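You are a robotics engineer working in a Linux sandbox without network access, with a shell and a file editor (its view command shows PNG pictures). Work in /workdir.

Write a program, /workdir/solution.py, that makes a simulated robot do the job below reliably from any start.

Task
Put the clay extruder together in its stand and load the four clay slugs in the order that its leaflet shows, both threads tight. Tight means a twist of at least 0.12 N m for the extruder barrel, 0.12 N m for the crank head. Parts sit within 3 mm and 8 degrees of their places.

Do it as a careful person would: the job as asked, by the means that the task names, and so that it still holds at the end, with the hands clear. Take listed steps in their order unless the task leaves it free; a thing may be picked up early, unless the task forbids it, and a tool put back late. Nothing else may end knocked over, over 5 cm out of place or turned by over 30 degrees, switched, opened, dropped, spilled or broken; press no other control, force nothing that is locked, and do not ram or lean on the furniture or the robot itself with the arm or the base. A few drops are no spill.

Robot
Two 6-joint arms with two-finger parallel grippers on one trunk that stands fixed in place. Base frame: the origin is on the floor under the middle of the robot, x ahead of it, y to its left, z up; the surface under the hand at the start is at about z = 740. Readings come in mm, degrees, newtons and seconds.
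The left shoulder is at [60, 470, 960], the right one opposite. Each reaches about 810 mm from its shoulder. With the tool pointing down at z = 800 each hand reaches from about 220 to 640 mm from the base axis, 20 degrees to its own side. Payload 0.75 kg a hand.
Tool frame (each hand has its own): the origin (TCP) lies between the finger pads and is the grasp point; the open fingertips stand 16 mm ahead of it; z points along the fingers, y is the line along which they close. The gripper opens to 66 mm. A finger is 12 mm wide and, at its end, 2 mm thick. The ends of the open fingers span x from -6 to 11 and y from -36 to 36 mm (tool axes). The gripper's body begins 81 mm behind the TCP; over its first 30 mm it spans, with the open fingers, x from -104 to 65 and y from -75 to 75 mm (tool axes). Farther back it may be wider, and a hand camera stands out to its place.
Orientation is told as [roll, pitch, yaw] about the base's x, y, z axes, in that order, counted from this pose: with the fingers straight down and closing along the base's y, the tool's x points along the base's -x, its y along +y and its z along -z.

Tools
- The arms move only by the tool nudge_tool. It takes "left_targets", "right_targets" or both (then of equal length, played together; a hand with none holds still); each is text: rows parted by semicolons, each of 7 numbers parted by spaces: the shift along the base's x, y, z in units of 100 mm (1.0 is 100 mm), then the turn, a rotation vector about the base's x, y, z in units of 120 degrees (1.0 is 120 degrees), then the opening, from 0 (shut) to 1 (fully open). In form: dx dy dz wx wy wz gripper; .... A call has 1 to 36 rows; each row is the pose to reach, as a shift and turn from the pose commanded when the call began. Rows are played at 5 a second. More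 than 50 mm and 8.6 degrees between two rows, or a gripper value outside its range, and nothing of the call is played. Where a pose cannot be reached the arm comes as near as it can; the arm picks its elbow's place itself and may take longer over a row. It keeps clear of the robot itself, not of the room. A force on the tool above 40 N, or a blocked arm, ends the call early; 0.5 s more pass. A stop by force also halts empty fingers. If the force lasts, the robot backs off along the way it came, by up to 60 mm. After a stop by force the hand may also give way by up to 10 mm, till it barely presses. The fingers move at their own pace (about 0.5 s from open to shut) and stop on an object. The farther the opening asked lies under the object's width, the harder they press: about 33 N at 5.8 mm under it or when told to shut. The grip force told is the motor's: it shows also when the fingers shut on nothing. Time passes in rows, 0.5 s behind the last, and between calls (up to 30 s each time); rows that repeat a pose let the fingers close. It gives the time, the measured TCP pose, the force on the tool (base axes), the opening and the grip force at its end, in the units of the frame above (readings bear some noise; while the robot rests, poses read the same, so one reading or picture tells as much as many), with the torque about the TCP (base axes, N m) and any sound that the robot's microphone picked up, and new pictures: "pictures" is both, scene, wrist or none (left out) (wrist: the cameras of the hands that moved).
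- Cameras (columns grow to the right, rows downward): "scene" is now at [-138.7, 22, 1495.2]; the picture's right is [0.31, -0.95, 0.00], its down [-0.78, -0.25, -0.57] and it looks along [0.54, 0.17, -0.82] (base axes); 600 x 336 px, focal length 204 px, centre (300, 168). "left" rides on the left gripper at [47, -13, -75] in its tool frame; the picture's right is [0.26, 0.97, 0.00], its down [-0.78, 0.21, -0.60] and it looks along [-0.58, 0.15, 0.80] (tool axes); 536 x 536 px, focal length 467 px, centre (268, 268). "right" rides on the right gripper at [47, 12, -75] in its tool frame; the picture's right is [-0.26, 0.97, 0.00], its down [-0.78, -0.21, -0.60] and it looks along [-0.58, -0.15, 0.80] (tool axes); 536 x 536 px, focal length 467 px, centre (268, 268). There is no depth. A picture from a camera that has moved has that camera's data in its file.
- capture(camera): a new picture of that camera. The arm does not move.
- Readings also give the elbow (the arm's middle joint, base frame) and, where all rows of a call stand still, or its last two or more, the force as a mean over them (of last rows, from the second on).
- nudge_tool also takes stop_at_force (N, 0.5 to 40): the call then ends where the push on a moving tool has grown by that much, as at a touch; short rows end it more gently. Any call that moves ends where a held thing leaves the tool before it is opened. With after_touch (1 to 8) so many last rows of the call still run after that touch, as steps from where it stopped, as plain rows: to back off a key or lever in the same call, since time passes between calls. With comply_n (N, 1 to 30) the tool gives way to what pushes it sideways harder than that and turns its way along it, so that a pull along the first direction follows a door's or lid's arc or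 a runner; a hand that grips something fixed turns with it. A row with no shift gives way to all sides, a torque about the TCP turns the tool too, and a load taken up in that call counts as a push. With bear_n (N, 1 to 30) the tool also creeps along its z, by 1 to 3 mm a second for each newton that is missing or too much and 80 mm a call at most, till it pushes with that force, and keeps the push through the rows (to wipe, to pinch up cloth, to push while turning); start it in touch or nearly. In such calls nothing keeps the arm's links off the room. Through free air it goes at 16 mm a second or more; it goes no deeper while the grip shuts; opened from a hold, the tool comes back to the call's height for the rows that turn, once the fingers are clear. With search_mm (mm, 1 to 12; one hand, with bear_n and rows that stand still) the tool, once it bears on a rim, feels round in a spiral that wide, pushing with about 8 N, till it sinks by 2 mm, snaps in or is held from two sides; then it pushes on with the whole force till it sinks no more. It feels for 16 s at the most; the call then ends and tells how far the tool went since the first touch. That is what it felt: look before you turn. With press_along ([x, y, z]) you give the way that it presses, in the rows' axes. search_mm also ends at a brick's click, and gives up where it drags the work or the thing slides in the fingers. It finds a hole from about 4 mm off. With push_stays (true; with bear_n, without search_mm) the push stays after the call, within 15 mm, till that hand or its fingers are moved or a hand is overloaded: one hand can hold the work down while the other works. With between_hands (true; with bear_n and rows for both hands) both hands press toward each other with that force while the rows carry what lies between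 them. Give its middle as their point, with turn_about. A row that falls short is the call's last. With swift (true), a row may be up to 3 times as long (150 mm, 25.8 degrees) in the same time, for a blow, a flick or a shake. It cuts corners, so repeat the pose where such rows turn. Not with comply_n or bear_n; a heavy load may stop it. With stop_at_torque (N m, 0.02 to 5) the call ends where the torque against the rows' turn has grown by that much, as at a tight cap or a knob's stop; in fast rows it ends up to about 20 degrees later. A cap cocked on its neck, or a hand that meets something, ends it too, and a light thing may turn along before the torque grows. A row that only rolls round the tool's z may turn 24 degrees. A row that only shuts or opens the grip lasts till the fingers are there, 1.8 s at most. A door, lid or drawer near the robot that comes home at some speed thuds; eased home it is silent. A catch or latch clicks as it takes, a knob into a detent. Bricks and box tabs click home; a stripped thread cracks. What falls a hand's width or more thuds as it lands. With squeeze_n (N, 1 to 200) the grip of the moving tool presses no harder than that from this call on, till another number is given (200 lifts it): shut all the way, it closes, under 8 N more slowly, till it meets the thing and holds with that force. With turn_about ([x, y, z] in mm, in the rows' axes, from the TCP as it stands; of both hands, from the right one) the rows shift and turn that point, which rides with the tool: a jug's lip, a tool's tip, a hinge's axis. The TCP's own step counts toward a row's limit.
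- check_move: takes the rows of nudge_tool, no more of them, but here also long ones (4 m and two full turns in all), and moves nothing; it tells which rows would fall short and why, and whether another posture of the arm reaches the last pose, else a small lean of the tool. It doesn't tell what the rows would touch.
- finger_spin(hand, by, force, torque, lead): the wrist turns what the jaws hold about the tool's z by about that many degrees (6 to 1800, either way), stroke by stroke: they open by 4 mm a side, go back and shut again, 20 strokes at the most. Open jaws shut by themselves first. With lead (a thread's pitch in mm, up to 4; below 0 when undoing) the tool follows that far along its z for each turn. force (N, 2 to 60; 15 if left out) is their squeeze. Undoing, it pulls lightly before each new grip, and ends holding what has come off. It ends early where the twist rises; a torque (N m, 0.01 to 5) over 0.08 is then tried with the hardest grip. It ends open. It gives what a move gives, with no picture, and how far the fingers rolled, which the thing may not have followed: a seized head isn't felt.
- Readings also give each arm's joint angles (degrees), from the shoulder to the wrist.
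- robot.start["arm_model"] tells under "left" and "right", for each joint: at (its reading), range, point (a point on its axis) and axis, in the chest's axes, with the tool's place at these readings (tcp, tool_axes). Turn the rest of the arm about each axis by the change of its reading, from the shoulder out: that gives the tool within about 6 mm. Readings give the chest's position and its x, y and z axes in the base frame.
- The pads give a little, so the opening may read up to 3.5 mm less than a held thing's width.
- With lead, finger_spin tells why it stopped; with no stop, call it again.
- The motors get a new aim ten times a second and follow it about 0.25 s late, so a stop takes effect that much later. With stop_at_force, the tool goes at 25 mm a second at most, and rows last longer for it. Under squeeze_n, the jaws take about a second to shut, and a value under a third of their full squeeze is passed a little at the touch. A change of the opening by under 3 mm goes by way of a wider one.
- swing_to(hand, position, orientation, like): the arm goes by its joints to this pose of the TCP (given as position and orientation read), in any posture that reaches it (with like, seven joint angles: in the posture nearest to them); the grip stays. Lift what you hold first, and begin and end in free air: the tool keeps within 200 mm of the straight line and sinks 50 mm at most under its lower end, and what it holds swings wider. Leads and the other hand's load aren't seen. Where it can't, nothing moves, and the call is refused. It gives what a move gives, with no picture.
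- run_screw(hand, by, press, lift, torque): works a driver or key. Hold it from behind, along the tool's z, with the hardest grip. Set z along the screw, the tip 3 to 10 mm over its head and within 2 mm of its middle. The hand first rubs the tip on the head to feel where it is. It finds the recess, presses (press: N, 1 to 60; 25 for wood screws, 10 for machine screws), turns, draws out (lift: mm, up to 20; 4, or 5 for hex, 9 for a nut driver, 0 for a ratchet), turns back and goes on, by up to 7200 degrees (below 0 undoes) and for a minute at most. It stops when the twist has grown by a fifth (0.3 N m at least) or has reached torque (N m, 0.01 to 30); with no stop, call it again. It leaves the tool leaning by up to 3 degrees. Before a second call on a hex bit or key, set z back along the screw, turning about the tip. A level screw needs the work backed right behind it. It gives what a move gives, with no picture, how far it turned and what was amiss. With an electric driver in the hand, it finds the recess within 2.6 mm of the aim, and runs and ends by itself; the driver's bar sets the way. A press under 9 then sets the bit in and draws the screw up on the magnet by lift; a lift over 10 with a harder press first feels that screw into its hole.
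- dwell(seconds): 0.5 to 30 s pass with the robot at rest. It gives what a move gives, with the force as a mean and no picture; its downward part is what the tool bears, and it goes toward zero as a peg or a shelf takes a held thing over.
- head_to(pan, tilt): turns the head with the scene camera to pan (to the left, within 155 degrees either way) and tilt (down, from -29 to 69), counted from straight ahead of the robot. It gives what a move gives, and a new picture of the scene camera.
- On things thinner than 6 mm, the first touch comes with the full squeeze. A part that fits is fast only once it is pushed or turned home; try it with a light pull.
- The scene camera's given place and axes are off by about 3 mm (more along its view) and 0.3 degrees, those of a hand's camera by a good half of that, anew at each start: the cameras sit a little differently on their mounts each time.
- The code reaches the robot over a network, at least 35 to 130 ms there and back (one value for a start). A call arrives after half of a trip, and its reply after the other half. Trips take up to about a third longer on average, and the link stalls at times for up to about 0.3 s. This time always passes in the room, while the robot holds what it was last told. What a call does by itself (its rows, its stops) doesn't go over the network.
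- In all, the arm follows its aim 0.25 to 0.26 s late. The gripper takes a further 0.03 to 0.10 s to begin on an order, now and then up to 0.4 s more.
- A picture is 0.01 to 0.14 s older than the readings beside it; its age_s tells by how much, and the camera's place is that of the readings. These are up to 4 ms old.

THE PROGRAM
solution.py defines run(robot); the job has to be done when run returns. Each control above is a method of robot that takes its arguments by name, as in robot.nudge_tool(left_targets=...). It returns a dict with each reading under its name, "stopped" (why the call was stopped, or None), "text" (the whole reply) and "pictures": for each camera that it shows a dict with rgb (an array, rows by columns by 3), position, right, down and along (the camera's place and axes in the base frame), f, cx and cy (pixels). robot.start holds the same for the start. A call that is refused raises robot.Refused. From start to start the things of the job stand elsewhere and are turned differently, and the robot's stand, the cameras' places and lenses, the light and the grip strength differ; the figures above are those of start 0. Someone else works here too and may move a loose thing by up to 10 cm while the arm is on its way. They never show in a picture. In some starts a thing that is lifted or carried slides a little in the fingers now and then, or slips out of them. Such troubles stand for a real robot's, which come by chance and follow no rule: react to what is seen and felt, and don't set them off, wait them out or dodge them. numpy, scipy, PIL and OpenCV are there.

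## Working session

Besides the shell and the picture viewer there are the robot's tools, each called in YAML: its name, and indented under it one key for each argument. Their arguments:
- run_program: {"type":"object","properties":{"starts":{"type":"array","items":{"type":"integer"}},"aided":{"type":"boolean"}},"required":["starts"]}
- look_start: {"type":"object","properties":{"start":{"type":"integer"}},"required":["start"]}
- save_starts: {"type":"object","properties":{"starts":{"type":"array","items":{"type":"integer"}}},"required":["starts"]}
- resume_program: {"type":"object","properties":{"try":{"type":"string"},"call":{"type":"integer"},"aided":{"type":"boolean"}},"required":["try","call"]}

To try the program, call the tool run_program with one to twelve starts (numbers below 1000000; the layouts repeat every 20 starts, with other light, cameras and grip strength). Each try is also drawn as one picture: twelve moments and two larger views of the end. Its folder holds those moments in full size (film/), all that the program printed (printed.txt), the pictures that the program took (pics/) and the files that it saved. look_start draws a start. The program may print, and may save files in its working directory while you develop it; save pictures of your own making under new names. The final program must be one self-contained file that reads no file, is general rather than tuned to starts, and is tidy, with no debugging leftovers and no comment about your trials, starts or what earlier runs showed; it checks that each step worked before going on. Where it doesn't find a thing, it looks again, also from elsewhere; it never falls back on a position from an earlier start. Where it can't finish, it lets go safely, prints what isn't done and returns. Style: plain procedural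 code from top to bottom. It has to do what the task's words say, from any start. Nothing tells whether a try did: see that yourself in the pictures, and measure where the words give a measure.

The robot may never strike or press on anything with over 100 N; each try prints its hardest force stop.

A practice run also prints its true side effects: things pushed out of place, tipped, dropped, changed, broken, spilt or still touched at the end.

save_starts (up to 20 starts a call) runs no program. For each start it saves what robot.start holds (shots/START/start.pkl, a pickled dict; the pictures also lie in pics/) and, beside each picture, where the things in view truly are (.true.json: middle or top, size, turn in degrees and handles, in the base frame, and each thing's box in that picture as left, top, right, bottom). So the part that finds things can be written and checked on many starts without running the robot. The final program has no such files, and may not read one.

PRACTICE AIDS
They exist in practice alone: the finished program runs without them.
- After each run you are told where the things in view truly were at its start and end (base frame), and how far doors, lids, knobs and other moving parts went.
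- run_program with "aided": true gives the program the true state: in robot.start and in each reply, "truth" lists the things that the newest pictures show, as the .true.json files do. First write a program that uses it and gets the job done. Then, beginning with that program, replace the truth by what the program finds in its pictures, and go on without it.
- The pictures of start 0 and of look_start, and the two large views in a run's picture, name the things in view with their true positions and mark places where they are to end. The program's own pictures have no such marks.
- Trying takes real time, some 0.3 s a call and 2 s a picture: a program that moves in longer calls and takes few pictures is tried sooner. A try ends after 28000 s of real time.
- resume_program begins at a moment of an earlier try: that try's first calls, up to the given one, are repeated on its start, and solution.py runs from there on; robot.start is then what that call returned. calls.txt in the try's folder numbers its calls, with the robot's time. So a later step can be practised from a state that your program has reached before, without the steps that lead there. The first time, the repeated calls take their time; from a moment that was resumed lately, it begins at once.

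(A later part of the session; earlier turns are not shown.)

run_program:
  starts: [148,152,157,144,149,150]

```text
start 148: the program ran to its end; ended at 1638 s after 590 calls; force stops 0; side effects: none; picture: runs/026_start148/film.png
truly, at the start (base frame, mm): extruder nozzle middle [449.0, -240.0, 749.0], turned 160.0 degrees; die disc middle [448.0, -144.0, 757.0], turned -111.0 degrees; purple clay slug middle [374.0, -124.0, 747.0], turned -153.0 degrees; pink clay slug middle [238.0, 15.0, 747.0], turned -72.0 degrees; black clay slug middle [226.0, 144.0, 747.0], turned 120.0 degrees; brass piston middle [318.0, -143.0, 748.0], turned -168.0 degrees; extruder barrel middle [318.0, 116.0, 783.0], turned -175.0 degrees; crank head middle [425.0, 119.0, 779.0], turned 128.0 degrees; extruder stand middle [375.0, -15.0, 765.0], turned -90.0 degrees; die rest middle [448.0, -144.0, 747.0], turned -111.0 degrees; oval teal stone middle [315.0, -335.0, 745.0], turned -90.0 degrees; round yellow stone middle [380.0, -335.0, 745.0], turned -105.0 degrees; small daisy stone middle [280.0, -382.0, 745.0], turned -70.0 degrees; purple teardrop stone middle [348.0, -384.0, 745.0], turned -115.0 degrees; square pink stone middle [415.0, -382.0, 745.0], turned -80.0 degrees; label middle [343.0, 323.0, 802.0], turned -90.0 degrees
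truly, at the end (base frame, mm): extruder nozzle middle [375.0, -15.0, 791.0], turned 148.0 degrees; pink clay slug middle [238.0, 15.0, 747.0], turned -72.0 degrees; black clay slug middle [226.0, 144.0, 747.0], turned 120.0 degrees; brass piston middle [318.0, -143.0, 748.0], turned -168.0 degrees; extruder barrel middle [375.0, -15.0, 833.0], turned 151.0 degrees; crank head middle [425.0, 119.0, 779.0], turned 128.0 degrees; label middle [343.0, 323.0, 802.0], turned -90.0 degrees; brass necklace middle [344.0, -540.0, 753.0], turned -90.0 degrees; pink mailer right outer wall middle [293.0, 475.0, 741.0], turned to -0.0 degrees (shut 90.0, open 0.0); pink mailer right back ear middle [371.0, 484.0, 741.0], turned to 0.0 degrees (shut 90.0, open 0.0); pink mailer right wall top middle [293.0, 444.0, 741.0], turned to -0.0 degrees (shut 90.0, open 0.0); setting pad middle [345.0, -540.0, 745.0], turned -90.0 degrees; purple teardrop stone middle [348.0, -384.0, 745.0], turned -115.0 degrees; pink mailer right inner wall middle [293.0, 413.0, 741.0], turned to -0.0 degrees (shut 90.0, open 0.0); small daisy stone middle [280.0, -382.0, 745.0], turned -70.0 degrees; label stand middle [345.0, 323.0, 771.0], turned -90.0 degrees
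truly, parts that move: pink mailer right outer wall turns from 90 (shut) to 0 (open) degrees: -0 at the start, -0 to -0 on the way, -0 at the end; pink mailer right back ear turns from 90 (shut) to 0 (open) degrees: 0 at the start, 0 to 0 on the way, 0 at the end; pink mailer right wall top turns from 90 (shut) to 0 (open) degrees: -0 at the start, -0 to -0 on the way, -0 at the end; pink mailer right inner wall turns from 90 (shut) to 0 (open) degrees: -0 at the start, -0 to -0 on the way, -0 at the end; pink mailer right front ear turns from 90 (shut) to 0 (open) degrees: -0 at the start, -0 to -0 on the way, -0 at the end; pink mailer right lid wing turns from 90 (shut) to 0 (open) degrees: 0 at the start, 0 to 0 on the way, 0 at the end; pink mailer back wall turns from 90 (shut) to 0 (open) degrees: -0 at the start, -0 to -0 on the way, -0 at the end; pink mailer lid turns from 90 (shut) to 0 (open) degrees: -0 at the start, -0 to -0 on the way, -0 at the end
white: the white was not found
white: the white was not found
white: the white was not found
white: the white was not found
white: the white was not found
white: the white was not found
Stopped, because the white could not be put in its place. Not done: white, pink, black, piston, crank.

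start 152: the program ran to its end; ended at 1221 s after 616 calls; force stops 0; side effects: none; picture: runs/026_start152/film.png
truly, at the start (base frame, mm): extruder nozzle middle [445.0, -150.0, 749.0], turned 69.0 degrees; pink clay slug middle [359.0, -28.0, 747.0], turned -175.0 degrees; black clay slug middle [296.0, 232.0, 747.0], turned 62.0 degrees; brass piston middle [455.0, -61.0, 748.0], turned -90.0 degrees; extruder barrel middle [464.0, -3.0, 783.0], turned 84.0 degrees; crank head middle [377.0, 257.0, 779.0], turned -127.0 degrees; die rest middle [274.0, -54.0, 747.0], turned -81.0 degrees; extruder stand middle [375.0, 85.0, 765.0], turned -90.0 degrees; oval teal stone middle [315.0, -235.0, 745.0], turned -90.0 degrees; label middle [343.0, 423.0, 802.0], turned -90.0 degrees; round yellow stone middle [380.0, -235.0, 745.0], turned -105.0 degrees; small daisy stone middle [280.0, -282.0, 745.0], turned -70.0 degrees; extruder leaflet middle [619.0, 68.0, 873.0], turned -90.0 degrees; purple teardrop stone middle [348.0, -284.0, 745.0], turned -115.0 degrees; label stand middle [345.0, 423.0, 771.0], turned -90.0 degrees; square pink stone middle [415.0, -282.0, 745.0], turned -80.0 degrees
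truly, at the end (base frame, mm): extruder nozzle middle [375.0, 85.0, 791.0], turned 88.0 degrees; extruder barrel middle [375.0, 85.0, 833.0], turned 93.0 degrees; crank head middle [375.0, 85.0, 904.0], turned -142.0 degrees; label middle [343.0, 423.0, 802.0], turned -90.0 degrees; label stand middle [345.0, 423.0, 771.0], turned -90.0 degrees; brass necklace middle [344.0, -440.0, 753.0], turned -90.0 degrees; setting pad middle [345.0, -440.0, 745.0], turned -90.0 degrees; pink mailer right inner wall middle [293.0, 513.0, 741.0], turned to -0.0 degrees (shut 90.0, open 0.0); pink mailer right outer wall middle [293.0, 575.0, 741.0], turned to -0.0 degrees (shut 90.0, open 0.0); pink mailer right back ear middle [371.0, 584.0, 741.0], turned to 0.0 degrees (shut 90.0, open 0.0); pink mailer right front ear middle [215.0, 584.0, 741.0], turned to -0.0 degrees (shut 90.0, open 0.0); pink mailer right lid wing middle [453.0, 591.0, 741.0], turned to 0.0 degrees (shut 90.0, open 0.0); necklace leaflet middle [614.0, -440.0, 873.0], turned -90.0 degrees; small daisy stone middle [280.0, -282.0, 745.0], turned -70.0 degrees; pink mailer middle [293.0, 685.0, 741.0], turned -90.0 degrees; pink mailer back wall middle [373.0, 685.0, 741.0], turned to -0.0 degrees (shut 90.0, open 0.0)
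truly, parts that move: pink mailer right inner wall turns from 90 (shut) to 0 (open) degrees: -0 at the start, -0 to -0 on the way, -0 at the end; pink mailer right outer wall turns from 90 (shut) to 0 (open) degrees: -0 at the start, -0 to -0 on the way, -0 at the end; pink mailer right back ear turns from 90 (shut) to 0 (open) degrees: 0 at the start, 0 to 0 on the way, 0 at the end; pink mailer right front ear turns from 90 (shut) to 0 (open) degrees: -0 at the start, -0 to -0 on the way, -0 at the end; pink mailer right lid wing turns from 90 (shut) to 0 (open) degrees: 0 at the start, 0 to 0 on the way, 0 at the end; pink mailer right wall top turns from 90 (shut) to 0 (open) degrees: -0 at the start, -0 to -0 on the way, -0 at the end; pink mailer front wall turns from 90 (shut) to 0 (open) degrees: 0 at the start, 0 to 0 on the way, 0 at the end; pink mailer back wall turns from 90 (shut) to 0 (open) degrees: -0 at the start, -0 to -0 on the way, -0 at the end
The extruder is put together and loaded, and both threads are tight.

start 157: the program ran to its end; ended at 1356 s after 623 calls; force stops 0; side effects: none; picture: runs/026_start157/film.png
truly, at the start (base frame, mm): extruder nozzle middle [284.0, -110.0, 749.0], turned 69.0 degrees; die disc middle [380.0, -232.0, 757.0], turned -109.0 degrees; white clay slug middle [478.0, 200.0, 747.0], turned -57.0 degrees; pink clay slug middle [334.0, 46.0, 747.0], turned -67.0 degrees; black clay slug middle [460.0, 118.0, 747.0], turned -64.0 degrees; brass piston middle [342.0, 146.0, 748.0], turned -1.0 degrees; extruder barrel middle [528.0, -93.0, 783.0], turned 1.0 degrees; crank head middle [415.0, 123.0, 779.0], turned -1.0 degrees; die rest middle [380.0, -232.0, 747.0], turned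 -109.0 degrees; extruder stand middle [425.0, -15.0, 765.0], turned -90.0 degrees; oval teal stone middle [365.0, -335.0, 745.0], turned -90.0 degrees; round yellow stone middle [430.0, -335.0, 745.0], turned -105.0 degrees; label middle [393.0, 323.0, 802.0], turned -90.0 degrees; small daisy stone middle [330.0, -382.0, 745.0], turned -70.0 degrees; square pink stone middle [465.0, -382.0, 745.0], turned -80.0 degrees; label stand middle [395.0, 323.0, 771.0], turned -90.0 degrees
truly, at the end (base frame, mm): extruder nozzle middle [425.0, -15.0, 791.0], turned 27.0 degrees; extruder barrel middle [425.0, -15.0, 833.0], turned 31.0 degrees; crank head middle [425.0, -15.0, 904.0], turned 35.0 degrees; label middle [393.0, 323.0, 802.0], turned -90.0 degrees; pink mailer right outer wall middle [343.0, 475.0, 741.0], turned to -0.0 degrees (shut 90.0, open 0.0); brass necklace middle [394.0, -540.0, 753.0], turned -90.0 degrees; pink mailer right inner wall middle [343.0, 413.0, 741.0], turned to -0.0 degrees (shut 90.0, open 0.0); pink mailer right front ear middle [265.0, 484.0, 741.0], turned to -0.0 degrees (shut 90.0, open 0.0); small daisy stone middle [330.0, -382.0, 745.0], turned -70.0 degrees; setting pad middle [395.0, -540.0, 745.0], turned -90.0 degrees; pink mailer right back ear middle [421.0, 484.0, 741.0], turned to 0.0 degrees (shut 90.0, open 0.0); purple teardrop stone middle [398.0, -384.0, 745.0], turned -115.0 degrees; pink mailer middle [343.0, 585.0, 741.0], turned -90.0 degrees; label stand middle [395.0, 323.0, 771.0], turned -90.0 degrees; pink mailer front wall middle [263.0, 585.0, 741.0], turned to 0.0 degrees (shut 90.0, open 0.0); oval teal stone middle [365.0, -335.0, 745.0], turned -90.0 degrees
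truly, parts that move: pink mailer right outer wall turns from 90 (shut) to 0 (open) degrees: -0 at the start, -0 to -0 on the way, -0 at the end; pink mailer right wall top turns from 90 (shut) to 0 (open) degrees: -0 at the start, -0 to -0 on the way, -0 at the end; pink mailer right inner wall turns from 90 (shut) to 0 (open) degrees: -0 at the start, -0 to -0 on the way, -0 at the end; pink mailer right front ear turns from 90 (shut) to 0 (open) degrees: -0 at the start, -0 to -0 on the way, -0 at the end; pink mailer right back ear turns from 90 (shut) to 0 (open) degrees: 0 at the start, 0 to 0 on the way, 0 at the end; pink mailer front wall turns from 90 (shut) to 0 (open) degrees: 0 at the start, 0 to 0 on the way, 0 at the end; pink mailer back wall turns from 90 (shut) to 0 (open) degrees: -0 at the start, -0 to -0 on the way, -0 at the end; pink mailer right lid wing turns from 90 (shut) to 0 (open) degrees: 0 at the start, 0 to 0 on the way, 0 at the end
The extruder is put together and loaded, and both threads are tight.

start 144: the program ran to its end; ended at 1322 s after 629 calls; force stops 0; side effects: none; picture: runs/026_start144/film.png
truly, at the start (base frame, mm): extruder nozzle middle [289.0, -39.0, 749.0], turned -137.0 degrees; die disc middle [474.0, -81.0, 757.0], turned -87.0 degrees; pink clay slug middle [543.0, 40.0, 747.0], turned -46.0 degrees; black clay slug middle [353.0, 189.0, 747.0], turned 164.0 degrees; brass piston middle [403.0, -155.0, 748.0], turned -103.0 degrees; extruder barrel middle [298.0, 55.0, 783.0], turned -143.0 degrees; crank head middle [459.0, 239.0, 779.0], turned 157.0 degrees; die rest middle [474.0, -81.0, 747.0], turned -87.0 degrees; extruder stand middle [425.0, 85.0, 765.0],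 turned -90.0 degrees; oval teal stone middle [365.0, -235.0, 745.0], turned -90.0 degrees; round yellow stone middle [430.0, -235.0, 745.0], turned -105.0 degrees; small daisy stone middle [330.0, -282.0, 745.0], turned -70.0 degrees; purple teardrop stone middle [398.0, -284.0, 745.0], turned -115.0 degrees; label middle [393.0, 423.0, 802.0], turned -90.0 degrees; square pink stone middle [465.0, -282.0, 745.0], turned -80.0 degrees; label stand middle [395.0, 423.0, 771.0], turned -90.0 degrees
truly, at the end (base frame, mm): extruder nozzle middle [425.0, 85.0, 791.0], turned -92.0 degrees; extruder barrel middle [425.0, 85.0, 833.0], turned -142.0 degrees; crank head middle [425.0, 85.0, 904.0], turned -137.0 degrees; label middle [393.0, 423.0, 802.0], turned -90.0 degrees; label stand middle [395.0, 423.0, 771.0], turned -90.0 degrees; brass necklace middle [394.0, -440.0, 753.0], turned -90.0 degrees; pink mailer right inner wall middle [343.0, 513.0, 741.0], turned to -0.0 degrees (shut 90.0, open 0.0); setting pad middle [395.0, -440.0, 745.0], turned -90.0 degrees; pink mailer right outer wall middle [343.0, 575.0, 741.0], turned to -0.0 degrees (shut 90.0, open 0.0); pink mailer right front ear middle [265.0, 584.0, 741.0], turned to -0.0 degrees (shut 90.0, open 0.0); pink mailer right back ear middle [421.0, 584.0, 741.0], turned to 0.0 degrees (shut 90.0, open 0.0); small daisy stone middle [330.0, -282.0, 745.0], turned -70.0 degrees; purple teardrop stone middle [398.0, -284.0, 745.0], turned -115.0 degrees; pink mailer right lid wing middle [503.0, 591.0, 741.0], turned to 0.0 degrees (shut 90.0, open 0.0); pink mailer middle [343.0, 685.0, 741.0], turned -90.0 degrees; pink mailer front wall middle [263.0, 685.0, 741.0], turned to 0.0 degrees (shut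 90.0, open 0.0)
truly, parts that move: pink mailer right inner wall turns from 90 (shut) to 0 (open) degrees: -0 at the start, -0 to -0 on the way, -0 at the end; pink mailer right outer wall turns from 90 (shut) to 0 (open) degrees: -0 at the start, -0 to -0 on the way, -0 at the end; pink mailer right front ear turns from 90 (shut) to 0 (open) degrees: -0 at the start, -0 to -0 on the way, -0 at the end; pink mailer right back ear turns from 90 (shut) to 0 (open) degrees: 0 at the start, 0 to 0 on the way, 0 at the end; pink mailer right lid wing turns from 90 (shut) to 0 (open) degrees: 0 at the start, 0 to 0 on the way, 0 at the end; pink mailer right wall top turns from 90 (shut) to 0 (open) degrees: -0 at the start, -0 to -0 on the way, -0 at the end; pink mailer front wall turns from 90 (shut) to 0 (open) degrees: 0 at the start, 0 to 0 on the way, 0 at the end
piston: the piston is no longer where it was
crank: the crank is not in the fingers as it should be
The extruder is put together and loaded, and both threads are tight.

start 149: the program ran to its end; ended at 1307 s after 500 calls; force stops 0; side effects: none; picture: runs/026_start149/film.png
truly, at the start (base frame, mm): extruder nozzle middle [538.0, 118.0, 749.0], turned 51.0 degrees; die disc middle [540.0, -14.0, 757.0], turned -74.0 degrees; purple clay slug middle [371.0, 263.0, 747.0], turned -173.0 degrees; black clay slug middle [556.0, 222.0, 747.0], turned 158.0 degrees; brass piston middle [336.0, 30.0, 748.0], turned 30.0 degrees; extruder barrel middle [341.0, -25.0, 783.0], turned 152.0 degrees; crank head middle [421.0, 242.0, 779.0], turned -178.0 degrees; label middle [393.0, 423.0, 802.0], turned -90.0 degrees; extruder stand middle [425.0, 85.0, 765.0], turned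 -90.0 degrees; label stand middle [395.0, 423.0, 771.0], turned -90.0 degrees; pink mailer right inner wall middle [343.0, 513.0, 741.0], turned to -0.0 degrees (shut 90.0, open 0.0); die rest middle [540.0, -14.0, 747.0], turned -74.0 degrees; pink mailer right wall top middle [343.0, 544.0, 741.0], turned to -0.0 degrees (shut 90.0, open 0.0); pink mailer right outer wall middle [343.0, 575.0, 741.0], turned to -0.0 degrees (shut 90.0, open 0.0); round yellow stone middle [430.0, -235.0, 745.0], turned -105.0 degrees; pink mailer right front ear middle [265.0, 584.0, 741.0], turned to -0.0 degrees (shut 90.0, open 0.0)
truly, at the end (base frame, mm): extruder barrel middle [416.0, 67.0, 835.0], turned 165.0 degrees; crank head middle [421.0, 242.0, 779.0], turned -178.0 degrees; label middle [393.0, 423.0, 802.0], turned -90.0 degrees; label stand middle [395.0, 423.0, 771.0], turned -90.0 degrees; brass necklace middle [394.0, -440.0, 753.0], turned -90.0 degrees; pink mailer right inner wall middle [343.0, 513.0, 741.0], turned to -0.0 degrees (shut 90.0, open 0.0); setting pad middle [395.0, -440.0, 745.0], turned -90.0 degrees; pink mailer right wall top middle [343.0, 544.0, 741.0], turned to -0.0 degrees (shut 90.0, open 0.0); pink mailer right outer wall middle [343.0, 575.0, 741.0], turned to -0.0 degrees (shut 90.0, open 0.0); pink mailer right front ear middle [265.0, 584.0, 741.0], turned to -0.0 degrees (shut 90.0, open 0.0); pink mailer right back ear middle [421.0, 584.0, 741.0], turned to 0.0 degrees (shut 90.0, open 0.0); small daisy stone middle [330.0, -282.0, 745.0], turned -70.0 degrees; purple teardrop stone middle [398.0, -284.0, 745.0], turned -115.0 degrees; pink mailer right lid wing middle [503.0, 591.0, 741.0], turned to 0.0 degrees (shut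 90.0, open 0.0); pink mailer middle [343.0, 685.0, 741.0], turned -90.0 degrees; pink mailer front wall middle [264.0, 685.0, 741.0], turned to 0.0 degrees (shut 90.0, open 0.0)
truly, parts that move: pink mailer right inner wall turns from 90 (shut) to 0 (open) degrees: -0 at the start, -0 to -0 on the way, -0 at the end; pink mailer right wall top turns from 90 (shut) to 0 (open) degrees: -0 at the start, -0 to -0 on the way, -0 at the end; pink mailer right outer wall turns from 90 (shut) to 0 (open) degrees: -0 at the start, -0 to -0 on the way, -0 at the end; pink mailer right front ear turns from 90 (shut) to 0 (open) degrees: -0 at the start, -0 to -0 on the way, -0 at the end; pink mailer right back ear turns from 90 (shut) to 0 (open) degrees: 0 at the start, 0 to 0 on the way, 0 at the end; pink mailer right lid wing turns from 90 (shut) to 0 (open) degrees: 0 at the start, 0 to 0 on the way, 0 at the end; pink mailer front wall turns from 90 (shut) to 0 (open) degrees: 0 at the start, 0 to 0 on the way, 0 at the end; pink mailer back wall turns from 90 (shut) to 0 (open) degrees: -0 at the start, -0 to -0 on the way, -0 at the end
barrel: the left arm was stopped: stopped in row 3 (left hand): the held thing left the tool; the commanded pose is now the measured one
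barrel: the barrel doesn't show in the stand
barrel: the barrel was not found
barrel: the barrel was not found
barrel: the barrel is no longer where it was
barrel: the barrel was not found
Stopped, because the barrel could not be put in its place. Not done: barrel, purple, white, pink, black, piston, crank.

start 150: the program ran to its end; ended at 1328 s after 514 calls; force stops 0; side effects: none; picture: runs/026_start150/film.png
truly, at the start (base frame, mm): extruder nozzle middle [531.0, 7.0, 749.0], turned 32.0 degrees; die disc middle [350.0, -107.0, 757.0], turned -104.0 degrees; purple clay slug middle [299.0, 141.0, 747.0], turned 99.0 degrees; pink clay slug middle [368.0, 300.0, 747.0], turned -1.0 degrees; black clay slug middle [332.0, 82.0, 747.0], turned 91.0 degrees; brass piston middle [360.0, -188.0, 748.0], turned 23.0 degrees; extruder barrel middle [449.0, 207.0, 783.0], turned -9.0 degrees; crank head middle [523.0, 206.0, 779.0], turned 106.0 degrees; die rest middle [350.0, -107.0, 747.0], turned -104.0 degrees; label middle [393.0, 423.0, 802.0], turned -90.0 degrees; extruder stand middle [425.0, 85.0, 765.0], turned -90.0 degrees; oval teal stone middle [365.0, -235.0, 745.0], turned -90.0 degrees; label stand middle [395.0, 423.0, 771.0], turned -90.0 degrees; round yellow stone middle [430.0, -235.0, 745.0], turned -105.0 degrees; small daisy stone middle [330.0, -282.0, 745.0], turned -70.0 degrees; purple teardrop stone middle [398.0, -284.0, 745.0], turned -115.0 degrees
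truly, at the end (base frame, mm): extruder nozzle middle [397.0, 44.0, 771.0], turned -16.0 degrees; purple clay slug middle [299.0, 141.0, 747.0], turned 99.0 degrees; pink clay slug middle [368.0, 300.0, 747.0], turned -1.0 degrees; black clay slug middle [332.0, 82.0, 747.0], turned 91.0 degrees; brass piston middle [360.0, -188.0, 748.0], turned 23.0 degrees; extruder barrel middle [394.0, 2.0, 766.0], turned -3.0 degrees; crank head middle [523.0, 206.0, 779.0], turned 106.0 degrees; label middle [393.0, 423.0, 802.0], turned -90.0 degrees; label stand middle [395.0, 423.0, 771.0], turned -90.0 degrees; brass necklace middle [394.0, -440.0, 753.0], turned -90.0 degrees; setting pad middle [395.0, -440.0, 745.0], turned -90.0 degrees; pink mailer right inner wall middle [343.0, 513.0, 741.0], turned to -0.0 degrees (shut 90.0, open 0.0); pink mailer right wall top middle [343.0, 544.0, 741.0], turned to -0.0 degrees (shut 90.0, open 0.0); pink mailer right outer wall middle [343.0, 575.0, 741.0], turned to -0.0 degrees (shut 90.0, open 0.0); pink mailer right front ear middle [265.0, 584.0, 741.0], turned to -0.0 degrees (shut 90.0, open 0.0); pink mailer right back ear middle [421.0, 584.0, 741.0], turned to 0.0 degrees (shut 90.0, open 0.0)
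truly, parts that move: pink mailer right inner wall turns from 90 (shut) to 0 (open) degrees: -0 at the start, -0 to -0 on the way, -0 at the end; pink mailer right wall top turns from 90 (shut) to 0 (open) degrees: -0 at the start, -0 to -0 on the way, -0 at the end; pink mailer right outer wall turns from 90 (shut) to 0 (open) degrees: -0 at the start, -0 to -0 on the way, -0 at the end; pink mailer right front ear turns from 90 (shut) to 0 (open) degrees: -0 at the start, -0 to -0 on the way, -0 at the end; pink mailer right back ear turns from 90 (shut) to 0 (open) degrees: 0 at the start, 0 to 0 on the way, 0 at the end; pink mailer front wall turns from 90 (shut) to 0 (open) degrees: 0 at the start, 0 to 0 on the way, 0 at the end; pink mailer right lid wing turns from 90 (shut) to 0 (open) degrees: 0 at the start, 0 to 0 on the way, 0 at the end
barrel: the left arm was stopped: stopped in row 1 (left hand): the held thing left the tool; the commanded pose is now the measured one
barrel: the barrel doesn't show in the stand
barrel: the barrel was not found
barrel: the barrel was not found
barrel: the barrel was not found
barrel: the barrel was not found
Stopped, because the barrel could not be put in its place. Not done: barrel, purple, white, pink, black, piston, crank.
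```

```bash
cd /workdir; for s in 149 150; do echo == $s; grep -n "PRINT\|CHECKPOINT" runs/026_start$s/log.txt; done; grep -h "stroke \|twists" runs/026_start149/log.txt runs/026_start150/log.txt | cut -c1-220
```

```text
== 149
35:  27   87.3 CHECKPOINT nozzle
81:  61  162.9 CHECKPOINT die
114:  92  228.9 CHECKPOINT barrel
146: 119  296.3 CHECKPOINT barrel_in
189: 267  523.3 PRINT barrel: the left arm was stopped: stopped in row 3 (left hand): the held thing left the tool; the commanded pose is now the measured one
193: 270  529.2 CHECKPOINT barrel_in
212: 279  561.2 PRINT barrel: the barrel doesn't show in the stand
341: 339  762.9 PRINT barrel: the barrel was not found
468: 398  959.3 PRINT barrel: the barrel was not found
536: 429 1072.1 PRINT barrel: the barrel is no longer where it was
686: 499 1301.8 PRINT barrel: the barrel was not found
688: 499 1301.8 PRINT Stopped, because the barrel could not be put in its place. Not done: barrel, purple, white, pink, black, piston, crank.
== 150
35:  27   86.8 CHECKPOINT nozzle
79:  68  171.5 CHECKPOINT die
115:  98  243.1 CHECKPOINT barrel
146: 126  302.3 CHECKPOINT barrel_in
189: 282  537.0 PRINT barrel: the left arm was stopped: stopped in row 1 (left hand): the held thing left the tool; the commanded pose is now the measured one
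193: 285  543.1 CHECKPOINT barrel_in
212: 294  575.6 PRINT barrel: the barrel doesn't show in the stand
320: 347  752.9 PRINT barrel: the barrel was not found
433: 401  934.0 PRINT barrel: the barrel was not found
544: 455 1121.8 PRINT barrel: the barrel was not found
664: 513 1323.7 PRINT barrel: the barrel was not found
666: 513 1323.7 PRINT Stopped, because the barrel could not be put in its place. Not done: barrel, purple, white, pink, black, piston, crank.
 150  340.9   twists 1 7 0 6 6 2 3 6 3 2 4 2 1 -0 1 0 -2 2 2 3 3 6 -1 7 0 0
 150  340.9   stroke 306 turned 304 dev [-0.1 -0.3 -1.6] [ 0.5  0.3 -0.2] op 28.7
 185  397.1   twists 4 1 -1 3 5 5 9 7 3 6 2 7 1 3 4 6 3 4 1 -0 11 7 5 9 6 8
 185  397.1   stroke 306 turned 303 dev [-0.2 -0.8 -1.8] [ 0.9  0.4 -0.1] op 28.5
 225  461.2   twists 3 -1 2 -3 1 -1 3 1 -1 -3 -2 0 1 -1 -2 -2 -3 -1 -1 3 -3 -4 1 0 3 -3
 225  461.2   stroke 306 turned 304 dev [-0.3 -0.5 -1.5] [ 0.5  0.2 -0.2] op 26.7
 267  523.3   twists -1 0 -3 -2 -1 0 -1 0 -1 -1 -1 -1 2 13 9 23 22 34 30 39 31 26 26 27 4 17 12 20 16 13 3
 159  351.3   twists 10 6 2 5 7 8 9 7 10 8 10 9 7 3 2 11 1 9 12 11 3 4 4 4 10 8 2
 159  351.3   stroke 306 turned 304 dev [-0.1 -0.1 -4.9] [ 1.5  1.1 -0.4] op 26.9
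 195  408.8   twists 1 7 1 8 8 9 8 11 10 8 3 6 3 6 1 -1 5 3 4 5 0 2 6 8 8 5 3
 195  408.8   stroke 306 turned 304 dev [-1.8  0.  -3.3] [ 1.6  2.2 -0.3] op 26.9
 231  467.0   twists 4 -1 7 -2 2 -1 5 0 1 7 8 9 1 3 2 4 6 1 5 7 4 8 2 2 5 2
 231  467.0   stroke 306 turned 304 dev [-1.5 -0.5 -3. ] [ 1.1  1.5 -0.5] op 26.8
 282  537.0   twists 4 7 3 6 3 3 9 2 1 7 8 15 11 14 12 23 21 24 21 27 24 28 24 22 18 26 22 20 15 23 18 3 11 28 23 30 27 16 13 6
```

```bash
cd /workdir; for s in 148 152 157 144; do echo == $s; grep -h "  stroke " runs/026_start$s/log.txt | cut -c1-150; done
```

```text
== 148
 146  321.8   stroke 306 turned 303 dev [-1.  -0.6 -2.2] [ 1.5  1.  -0.3] op 26.9
 182  379.1   stroke 306 turned 303 dev [-0.4 -0.6 -3.9] [ 0.3  0.3 -0.5] op 26.9
 217  434.3   stroke 306 turned 303 dev [-0.6 -0.6 -2.8] [ 1.2  0.5 -1. ] op 26.9
 248  484.3   stroke 306 turned 130 dev [ 0.2 -0.5 -2.6] [ 1.4  0.2 -0.1] op 27.0
== 152
 154  347.6   stroke 306 turned 304 dev [-0.2 -1.  -1.4] [ 0.8  0.2 -0.2] op 27.0
 192  407.5   stroke 306 turned 303 dev [-0.8 -0.1 -2.2] [ 0.4  1.9 -0.1] op 26.9
 227  462.5   stroke 306 turned 303 dev [-0.7 -1.1 -1.1] [ 0.7  0.3 -0. ] op 28.7
 265  519.5   stroke 306 turned 194 dev [-0.  -1.9 -2.9] [ 2.4  0.4 -0. ] op 27.3
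 463  948.3   stroke 153 turned 151 dev [-0.3  0.2 -0.7] [0.6 0.6 0. ] op 32.8
 488  991.4   stroke 182 turned 179 dev [ 0.  -0.7 -0.9] [ 1.   0.3 -0.1] op 32.4
 512 1033.8   stroke 184 turned 184 dev [-1.5 -0.1 -1.3] [-0.   0.6 -0.1] op 32.8
 537 1077.3   stroke 180 turned 180 dev [-0.1 -0.4 -1.2] [0.2 0.3 0. ] op 33.0
 562 1121.1   stroke 181 turned 180 dev [-0.1 -0.9 -1.1] [ 0.6  0.1 -0.1] op 32.8
 587 1165.2   stroke 181 turned 180 dev [-0.2 -0.3 -0.8] [0.8 1.3 0. ] op 33.0
 610 1203.9   stroke 181 turned 42 dev [-0.2 -0.3 -0.7] [0.4 0.1 0. ] op 33.1
== 157
 150  362.3   stroke 306 turned 303 dev [-0.6 -0.1 -2.2] [0.8 1.2 0. ] op 27.0
 185  421.1   stroke 306 turned 303 dev [-2.3 -1.7 -3.7] [ 1.4  1.7 -1.9] op 26.7
 220  481.0   stroke 306 turned 304 dev [-1.8 -2.5 -2.8] [ 1.2  0.9 -0. ] op 27.0
 251  534.7   stroke 306 turned 142 dev [-1.1  0.  -3. ] [-0.4  1.4 -1.9] op 28.4
 445 1001.3   stroke 158 turned 156 dev [-1.  -0.4 -0.5] [ 0.   0.3 -0.1] op 32.7
 469 1046.0   stroke 164 turned 164 dev [-1.8  0.4 -1.1] [ 0.4  1.6 -0.4] op 33.2
 481 1071.7   stroke 42 turned 40 dev [-0.9 -0.3 -0.1] [-0.3  0.1  0.1] op 33.0
 503 1113.5   stroke 160 turned 160 dev [-1.7 -0.  -2.1] [ 0.4  1.6 -1.5] op 32.9
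 528 1160.5   stroke 164 turned 164 dev [-1.3 -0.3 -5. ] [ 0.3  0.5 -4.5] op 33.6
 540 1185.2   stroke 39 turned 39 dev [-0.6 -0.3 -0.3] [-0.3 -0.2 -0.1] op 33.0
 563 1228.7   stroke 158 turned 156 dev [-0.8 -1.1 -0.5] [ 0.5  0.2 -0.1] op 32.7
 586 1271.8   stroke 164 turned 163 dev [-1.9  0.5 -2.5] [ 0.6  1.3 -1.9] op 33.3
 604 1304.2   stroke 41 turned 39 dev [-1.5 -0.2 -1.4] [-1.1  0.8 -1.2] op 33.1
 617 1335.3   stroke 162 turned 11 dev [ 0.  -0.1 -0.9] [ 0.1  0.1 -0.1] op 32.7
== 144
 143  343.4   stroke 306 turned 304 dev [-0.3 -0.4 -2. ] [ 0.3  0.1 -0.4] op 29.0
 179  402.6   stroke 306 turned 303 dev [-1.1 -0.2 -2.3] [ 1.7  1.8 -0.3] op 26.8
 214  460.5   stroke 306 turned 303 dev [-1.2 -0.5 -1.8] [ 1.   1.  -0.2] op 26.9
 258  526.8   stroke 306 turned 210 dev [-0.1  0.1 -2.7] [ 2.3  3.7 -0. ] op 26.6
 478 1041.2   stroke 153 turned 152 dev [ 0.1 -0.8 -1.5] [ 1.4  0.5 -0.6] op 31.9
 503 1085.9   stroke 181 turned 180 dev [-0.2 -0.2 -0.9] [ 1.7  1.7 -0.2] op 32.8
 528 1131.0   stroke 182 turned 179 dev [-0.2 -0.1 -1.1] [ 2.3  1.3 -0.2] op 32.6
 553 1176.0   stroke 183 turned 179 dev [-0.  -0.1 -1.5] [ 1.3  0.5 -0.6] op 32.6
 578 1221.4   stroke 184 turned 183 dev [-0.  -0.2 -0.9] [ 0.8  1.1 -0.2] op 32.7
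 603 1266.8   stroke 180 turned 179 dev [-0.2  0.  -0.7] [1.8 1.5 0. ] op 32.5
 623 1304.0   stroke 181 turned 34 dev [ 0.1  0.3 -0.8] [ 0.6  1.2 -0.1] op 32.3
```

```bash
cd /workdir; cat dev/cl.py; python3 dev/cl.py 026_start149 244 268; python3 dev/cl.py 026_start150 250 283
```

```text
import pickle,numpy as np,sys,glob
np.set_printoptions(precision=1,suppress=True,linewidth=200,floatmode='fixed')
from scipy.spatial.transform import Rotation
f=open(glob.glob('/workdir/runs/%s*/calls.pkl'%sys.argv[1])[0],'rb');a,b=int(sys.argv[2]),int(sys.argv[3])
while True:
    try:c=pickle.load(f)
    except EOFError:break
    if a<=c['n']<=b: print(c['n'],c['side'][0],c['rows'],c['true'][1],'z',(np.degrees(c['true'][0][:2,2])),'aimz %.0f'%c['aim'][1][2],'qr',c['qr'],'lag',c['qc']-c['qr'],'Fz %.0f'%c['F'][2],c['op'],(c['stopped'] or '')[:30])
244 l 3 [424.1  89.4 857.2] z [-0.1 -0.1] aimz 857 qr [-47.0 -37.6  55.2   0.3  71.2 -40.5] lag [ 0.0 -0.1 -0.1  0.1  0.0  0.2] Fz 4 27.9 
245 l 3 [424.1  89.5 857.1] z [-0.1 -0.1] aimz 857 qr [-47.0 -37.6  55.3   0.3  71.2 -28.4] lag [ 0.0 -0.1 -0.2  0.1  0.1  0.0] Fz 4 27.9 
246 l 3 [424.1  89.6 857.1] z [-0.1 -0.0] aimz 857 qr [-47.0 -37.6  55.3   0.3  71.2 -16.3] lag [ 0.0 -0.1 -0.2  0.1  0.1 -0.0] Fz 5 27.9 
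247 l 3 [423.9  89.7 856.8] z [-0.2  0.0] aimz 857 qr [-47.0 -37.5  55.3   0.3  71.3  -4.5] lag [ 0.0 -0.1 -0.2  0.1  0.1  0.2] Fz 4 27.9 
248 l 3 [423.9  89.8 856.7] z [-0.2  0.0] aimz 856 qr [-47.0 -37.5  55.3   0.3  71.3   7.1] lag [ 0.0 -0.0 -0.2  0.1  0.1  0.6] Fz 5 27.5 
249 l 3 [424.0  89.8 856.7] z [-0.3 -0.0] aimz 856 qr [-47.0 -37.5  55.2   0.2  71.3   7.4] lag [-0.0 -0.1 -0.2  0.2  0.1  0.3] Fz 5 27.6 
250 l 3 [424.1  89.9 856.7] z [-0.3  0.0] aimz 856 qr [-47.0 -37.5  55.2   0.2  71.4  18.8] lag [-0.0 -0.0 -0.2  0.2  0.1  0.9] Fz 8 27.6 
251 l 3 [424.1  89.9 856.7] z [-0.2  0.1] aimz 856 qr [-47.0 -37.5  55.2   0.3  71.3  18.8] lag [-0.0 -0.0 -0.3  0.1  0.2  0.8] Fz 8 27.6 
252 l 1 [424.1  90.4 856.8] z [-0.3  0.2] aimz 856 qr [-47.0 -37.5  55.1   0.3  71.5  22.2] lag [-0.0 -0.1 -0.2  0.1 -0.1  1.4] Fz 4 27.8 
253 l 3 [424.2  90.4 856.7] z [-0.3  0.2] aimz 856 qr [-47.0 -37.4  55.1   0.3  71.5  22.4] lag [-0.0 -0.1 -0.2  0.1 -0.1  1.2] Fz 8 27.8 
254 l 1 [424.5  90.8 856.7] z [-0.2  0.3] aimz 856 qr [-47.0 -37.5  55.2   0.5  71.5  26.1] lag [-0.0 -0.0 -0.2 -0.1  0.0  1.6] Fz 9 28.2 
255 l 3 [424.5  90.8 856.7] z [-0.2  0.3] aimz 856 qr [-47.0 -37.5  55.2   0.5  71.5  26.3] lag [-0.0 -0.0 -0.2 -0.1  0.0  1.4] Fz 9 28.2 
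256 l 1 [424.5  91.7 857.1] z [-0.5  0.6] aimz 856 qr [-46.9 -37.3  54.8   0.5  72.1  30.7] lag [-0.1 -0.2  0.1 -0.1 -0.6  1.0] Fz 7 28.6 
257 l 3 [424.6  91.6 857.1] z [-0.5  0.6] aimz 856 qr [-46.9 -37.3  54.8   0.5  72.1  30.7] lag [-0.1 -0.2  0.1 -0.1 -0.6  1.0] Fz 9 28.6 
258 l 1 [425.4  92.0 856.7] z [-0.4  0.4] aimz 855 qr [-46.8 -37.3  55.0   0.5  71.8  34.4] lag [-0.2 -0.0  0.0 -0.0 -0.3  1.2] Fz 10 28.0 
259 l 3 [425.7  92.3 856.7] z [-0.4  0.4] aimz 855 qr [-46.8 -37.3  55.0   0.5  71.8  35.6] lag [-0.3 -0.0 -0.0 -0.0 -0.3  0.0] Fz 10 28.0 
260 l 3 [427.4  93.6 856.7] z [-0.2  0.6] aimz 856 qr [-46.6 -37.3  54.9   0.7  71.8  46.9] lag [-0.4 -0.2  0.0 -0.3 -0.3  0.7] Fz 9 26.4 
261 l 3 [427.4  93.5 856.6] z [-0.2  0.5] aimz 856 qr [-46.6 -37.3  55.0   0.6  71.7  47.0] lag [-0.4 -0.1 -0.0 -0.2 -0.2  0.6] Fz 10 26.4 
262 l 1 [427.8  94.0 856.7] z [-0.2  0.5] aimz 856 qr [-46.5 -37.3  55.0   0.7  71.7  50.9] lag [-0.5 -0.1 -0.1 -0.2 -0.2  0.7] Fz 9 26.4 
263 l 3 [427.8  93.9 856.8] z [-0.2  0.5] aimz 856 qr [-46.5 -37.3  54.9   0.7  71.8  51.0] lag [-0.5 -0.1 -0.0 -0.2 -0.2  0.6] Fz 9 26.3 
264 l 1 [428.1  94.6 857.0] z [-0.2  0.5] aimz 856 qr [-46.5 -37.4  55.0   0.7  71.8  54.9] lag [-0.6 -0.0 -0.1 -0.2 -0.2  0.7] Fz 4 25.6 
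265 l 3 [428.2  94.6 857.0] z [-0.1  0.6] aimz 856 qr [-46.5 -37.3  54.9   0.8  71.9  55.4] lag [-0.5 -0.1 -0.0 -0.3 -0.3  0.2] Fz 9 25.4 
267 l 3 [425.1  91.8 852.2] z [-0.2  0.7] aimz 855 qr [-47.0 -36.9  55.1   0.8  71.4  65.1] lag [-0.1 -0.4 -0.2 -0.3  0.2  2.5] Fz 0 0.1 stopped in row 3 (left hand): 
268 l 5 [425.8  91.8 852.1] z [0.0 0.9] aimz 867 qr [-47.0 -36.9  55.1   1.1  71.3  65.1] lag [ 0.0 -1.6 -0.4 -0.2  0.1 -0.0] Fz 0 0.1 
250 l 3 [413.4  88.6 856.2] z [-0.3  0.5] aimz 854 qr [-46.8 -38.5  57.6  -1.3  68.6 -34.6] lag [-0.1 -0.3  0.3 -0.1 -0.2  0.5] Fz 6 28.3 
251 l 3 [413.4  88.7 856.1] z [-0.2  0.6] aimz 854 qr [-46.8 -38.5  57.7  -1.2  68.6 -22.7] lag [-0.1 -0.3  0.3 -0.2 -0.2  0.5] Fz 8 28.3 
252 l 3 [413.7  88.5 855.9] z [-0.2  0.6] aimz 854 qr [-46.8 -38.5  57.6  -1.1  68.5 -11.1] lag [-0.1 -0.4  0.4 -0.1 -0.3  0.9] Fz 8 28.3 
253 l 3 [413.7  88.5 855.9] z [-0.1  0.6] aimz 854 qr [-46.8 -38.5  57.6  -1.0  68.6 -10.9] lag [-0.1 -0.4  0.5 -0.2 -0.3  0.7] Fz 9 28.3 
254 l 1 [413.6  88.7 856.0] z [-0.1  0.6] aimz 854 qr [-46.8 -38.5  57.7  -1.1  68.5  -7.1] lag [-0.1 -0.4  0.4 -0.2 -0.3  0.9] Fz 3 28.3 
255 l 3 [413.6  88.8 856.0] z [-0.1  0.6] aimz 854 qr [-46.8 -38.5  57.7  -1.1  68.5  -6.9] lag [-0.1 -0.3  0.4 -0.2 -0.3  0.7] Fz 4 28.3 
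256 l 1 [413.7  88.8 855.9] z [-0.2  0.7] aimz 854 qr [-46.8 -38.5  57.6  -1.0  68.6  -3.5] lag [-0.1 -0.4  0.5 -0.2 -0.4  1.2] Fz 8 28.3 
257 l 3 [413.7  88.7 855.9] z [-0.1  0.6] aimz 854 qr [-46.8 -38.5  57.7  -1.0  68.5  -3.4] lag [-0.1 -0.3  0.4 -0.2 -0.3  1.1] Fz 9 28.3 
258 l 1 [413.8  88.7 855.9] z [-0.0  0.6] aimz 854 qr [-46.8 -38.5  57.7  -1.0  68.5   0.6] lag [-0.1 -0.4  0.4 -0.2 -0.3  1.1] Fz 7 28.3 
259 l 3 [413.8  88.7 855.8] z [-0.0  0.6] aimz 854 qr [-46.8 -38.5  57.7  -1.0  68.4   0.7] lag [-0.1 -0.4  0.4 -0.2 -0.3  1.0] Fz 7 28.3 
260 l 1 [413.9  88.6 855.8] z [-0.1  0.5] aimz 854 qr [-46.8 -38.5  57.7  -1.0  68.4   4.5] lag [-0.1 -0.4  0.5 -0.1 -0.3  1.3] Fz 8 28.3 
261 l 3 [414.0  88.4 855.7] z [-0.1  0.5] aimz 854 qr [-46.8 -38.5  57.6  -1.1  68.4   4.7] lag [-0.1 -0.5  0.5 -0.1 -0.3  1.1] Fz 9 28.3 
262 l 1 [414.2  88.1 855.4] z [0.1 0.5] aimz 854 qr [-46.9 -38.5  57.7  -0.9  68.2   8.4] lag [-0.1 -0.4  0.5 -0.2 -0.1  1.4] Fz 10 28.3 
263 l 3 [414.4  88.1 855.4] z [0.2 0.4] aimz 854 qr [-46.8 -38.5  57.8  -1.0  68.1   8.6] lag [-0.1 -0.4  0.4 -0.2  0.0  1.1] Fz 9 28.3 
264 l 1 [414.3  88.1 855.4] z [0.1 0.4] aimz 854 qr [-46.8 -38.5  57.8  -1.1  68.1  12.7] lag [-0.1 -0.4  0.5 -0.1 -0.1  1.1] Fz 5 28.6 
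265 l 3 [414.3  88.3 855.3] z [0.1 0.4] aimz 854 qr [-46.8 -38.5  57.8  -1.1  68.1  12.9] lag [-0.1 -0.4  0.4 -0.1 -0.1  0.8] Fz 6 28.6 
266 l 1 [414.2  88.5 855.1] z [0.0 0.5] aimz 854 qr [-46.8 -38.5  57.8  -1.0  68.2  16.3] lag [-0.1 -0.5  0.5 -0.1 -0.2  1.4] Fz 8 28.7 
267 l 3 [414.3  88.3 854.9] z [0.2 0.4] aimz 854 qr [-46.8 -38.5  57.9  -0.9  68.0  16.6] lag [-0.1 -0.5  0.4 -0.2 -0.0  1.1] Fz 8 28.6 
268 l 1 [413.8  88.6 854.6] z [0.1 0.5] aimz 854 qr [-46.9 -38.6  58.0  -0.9  68.0  20.6] lag [-0.1 -0.5  0.3 -0.2 -0.1  1.1] Fz 4 29.0 
269 l 3 [413.8  88.7 854.6] z [0.1 0.5] aimz 854 qr [-46.9 -38.6  58.0  -0.9  68.0  20.8] lag [-0.1 -0.4  0.3 -0.2 -0.1  1.0] Fz 5 29.0 
270 l 1 [413.9  88.9 854.5] z [0.1 0.6] aimz 854 qr [-46.9 -38.5  57.9  -0.9  68.1  24.4] lag [-0.1 -0.5  0.4 -0.3 -0.2  1.3] Fz 7 29.0 
271 l 3 [413.9  89.0 854.4] z [0.1 0.6] aimz 854 qr [-46.9 -38.5  58.0  -0.9  68.1  24.6] lag [-0.1 -0.5  0.4 -0.3 -0.2  1.1] Fz 7 29.0 
272 l 1 [414.6  89.3 853.6] z [0.2 0.6] aimz 854 qr [-46.8 -38.5  58.0  -0.8  67.9  29.3] lag [-0.2 -0.6  0.3 -0.3 -0.0  0.4] Fz 7 27.9 
273 l 3 [414.7  90.1 853.3] z [0.2 0.7] aimz 854 qr [-46.8 -38.5  58.1  -0.7  67.9  40.9] lag [-0.2 -0.6  0.4 -0.4 -0.2  0.8] Fz 6 27.1 
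274 l 3 [414.6  90.1 852.7] z [0.1 0.7] aimz 854 qr [-46.7 -38.5  58.2  -0.8  67.8  52.3] lag [-0.2 -0.7  0.4 -0.3 -0.2  1.4] Fz 7 27.0 
275 l 3 [414.6  90.3 852.7] z [0.1 0.7] aimz 854 qr [-46.7 -38.5  58.2  -0.8  67.8  52.5] lag [-0.2 -0.7  0.4 -0.3 -0.2  1.2] Fz 7 27.1 
276 l 1 [415.1  90.9 852.4] z [0.1 0.7] aimz 854 qr [-46.6 -38.5  58.3  -0.8  67.8  56.3] lag [-0.3 -0.7  0.4 -0.3 -0.2  1.4] Fz 8 27.6 
277 l 3 [415.1  91.0 852.4] z [0.1 0.7] aimz 854 qr [-46.6 -38.5  58.3  -0.8  67.7  56.5] lag [-0.3 -0.7  0.4 -0.3 -0.2  1.3] Fz 6 27.6 
278 l 1 [415.7  91.7 852.5] z [0.2 0.7] aimz 854 qr [-46.6 -38.5  58.3  -0.7  67.7  60.7] lag [-0.4 -0.7  0.3 -0.4 -0.3  1.0] Fz 5 26.6 
279 l 3 [415.7  91.8 852.5] z [0.2 0.7] aimz 854 qr [-46.5 -38.5  58.4  -0.7  67.7  60.9] lag [-0.4 -0.7  0.3 -0.4 -0.2  0.8] Fz 6 26.6 
280 l 1 [415.9  91.9 852.4] z [0.2 0.8] aimz 853 qr [-46.6 -38.5  58.4  -0.6  67.7  65.0] lag [-0.4 -0.6  0.3 -0.5 -0.2  0.7] Fz 2 21.4 
282 l 3 [412.9  88.5 852.1] z [0.3 0.5] aimz 854 qr [-47.0 -38.5  58.5  -0.8  67.4  65.5] lag [ 0.1 -0.7  0.4 -0.4 -0.1 12.3] Fz -0 0.0 stopped in row 1 (left hand): 
283 l 5 [411.9  88.4 850.6] z [-0.1  0.6] aimz 864 qr [-47.0 -38.4  58.5  -1.0  67.5  65.5] lag [ 0.0 -1.6 -0.4  0.0 -0.0  0.2] Fz -1 0.0 
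```

```bash
cd /workdir; for s in 148 152 157 144; do echo == $s; grep -B1 "  stroke " runs/026_start$s/log.txt | grep twists | awk '{m=0; for(i=4;i<=NF;i++) if($i>m) m=$i; if (m>18) print}' | cut -c1-250; done; grep -A3 "CHECKPOINT barrel_in" runs/026_start149/log.txt | head -5;  sed -n 180,190p runs/026_start149/log.txt | cut -c1-250
```

```text
== 148
 248  484.3   twists 1 7 -1 3 7 5 3 2 10 20 18 19 16 23 24 22 20 40 36
== 152
 265  519.5   twists 1 12 7 10 8 12 11 3 -3 -2 6 10 7 7 9 13 12 16 15 10 14 10 25 26 30 22 41 40
 610 1203.9   twists 7 17 15 19 17 25 25 23 22 33 29 32 26 43 37
== 157
 251  534.7   twists 2 7 5 7 6 4 7 8 7 11 8 19 19 23 20 28 26 28 26 45 45
 604 1304.2   twists 8 8 21 17 27 26 30 26
 617 1335.3   twists 33 30 42 34
== 144
 258  526.8   twists 4 2 2 1 5 6 6 4 8 3 9 10 12 8 26 22 26 25 30 27 38 32 30 25 26 20 10 19 17 22 21 37 33 46 36
 623 1304.0   twists 12 10 19 18 30 29 27 24 17 15 51 45
 119  296.3 CHECKPOINT barrel_in
 119  296.3 screw  barrel
 119  296.3   plan_strokes  barrel -> (left 0 (-199.26 106.74))
 120  303.8   travel left 8s miss [-0.8 -0.  -0.5]
--
 231  480.4   fit fit_part share 0.93 n 262 p [424.   89.4 792.7] r [ -0.    0.7 170.1] sd [0.2 0.1 0.3 0.1 0.1 0. ] from [424.2  89.4 793.9]
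 232  483.4   steer 2.5 4 -0.1,0.6,-46.9/0.4 0.6,-0.3,-0.3/0.5 | lead [ 0.   0.1 -0.1 -0.   0.1 -0.1]
 233  484.9   steer 1.1 3.0 0.6,-0.3,-8.3/0.5 -0.5,0.2,-1.2/0.1 | lead [ 0.   0.1 -0.1  0.   0.  -0.2]
 234  486.1   fingers 0 -> 28.0 20.9
 234  486.1   grip tcp [424.5  89.3 857.9] yaw -253.3 F [  9.  -10.    0.7] T 0.01 op 28.0
 266  522.5 STOP nudge_tool stopped in row 3 (left hand): the held thing left the tool; the commanded pose is now the measured one
 266  522.5 TEXT nudge_tool stopped in row 3 (left hand): the held thing left the tool; the commanded pose is now the measured one
 267  523.3   twists -1 0 -3 -2 -1 0 -1 0 -1 -1 -1 -1 2 13 9 23 22 34 30 39 31 26 26 27 4 17 12 20 16 13 3
 267  523.3 screw TROUBLE the left arm was stopped: stopped in row 3 (left hand): the held thing left the tool; the commanded pose is now the measured one
 267  523.3 PRINT barrel: the left arm was stopped: stopped in row 3 (left hand): the held thing left the tool; the commanded pose is now the measured one
 267  523.3 recover 
```

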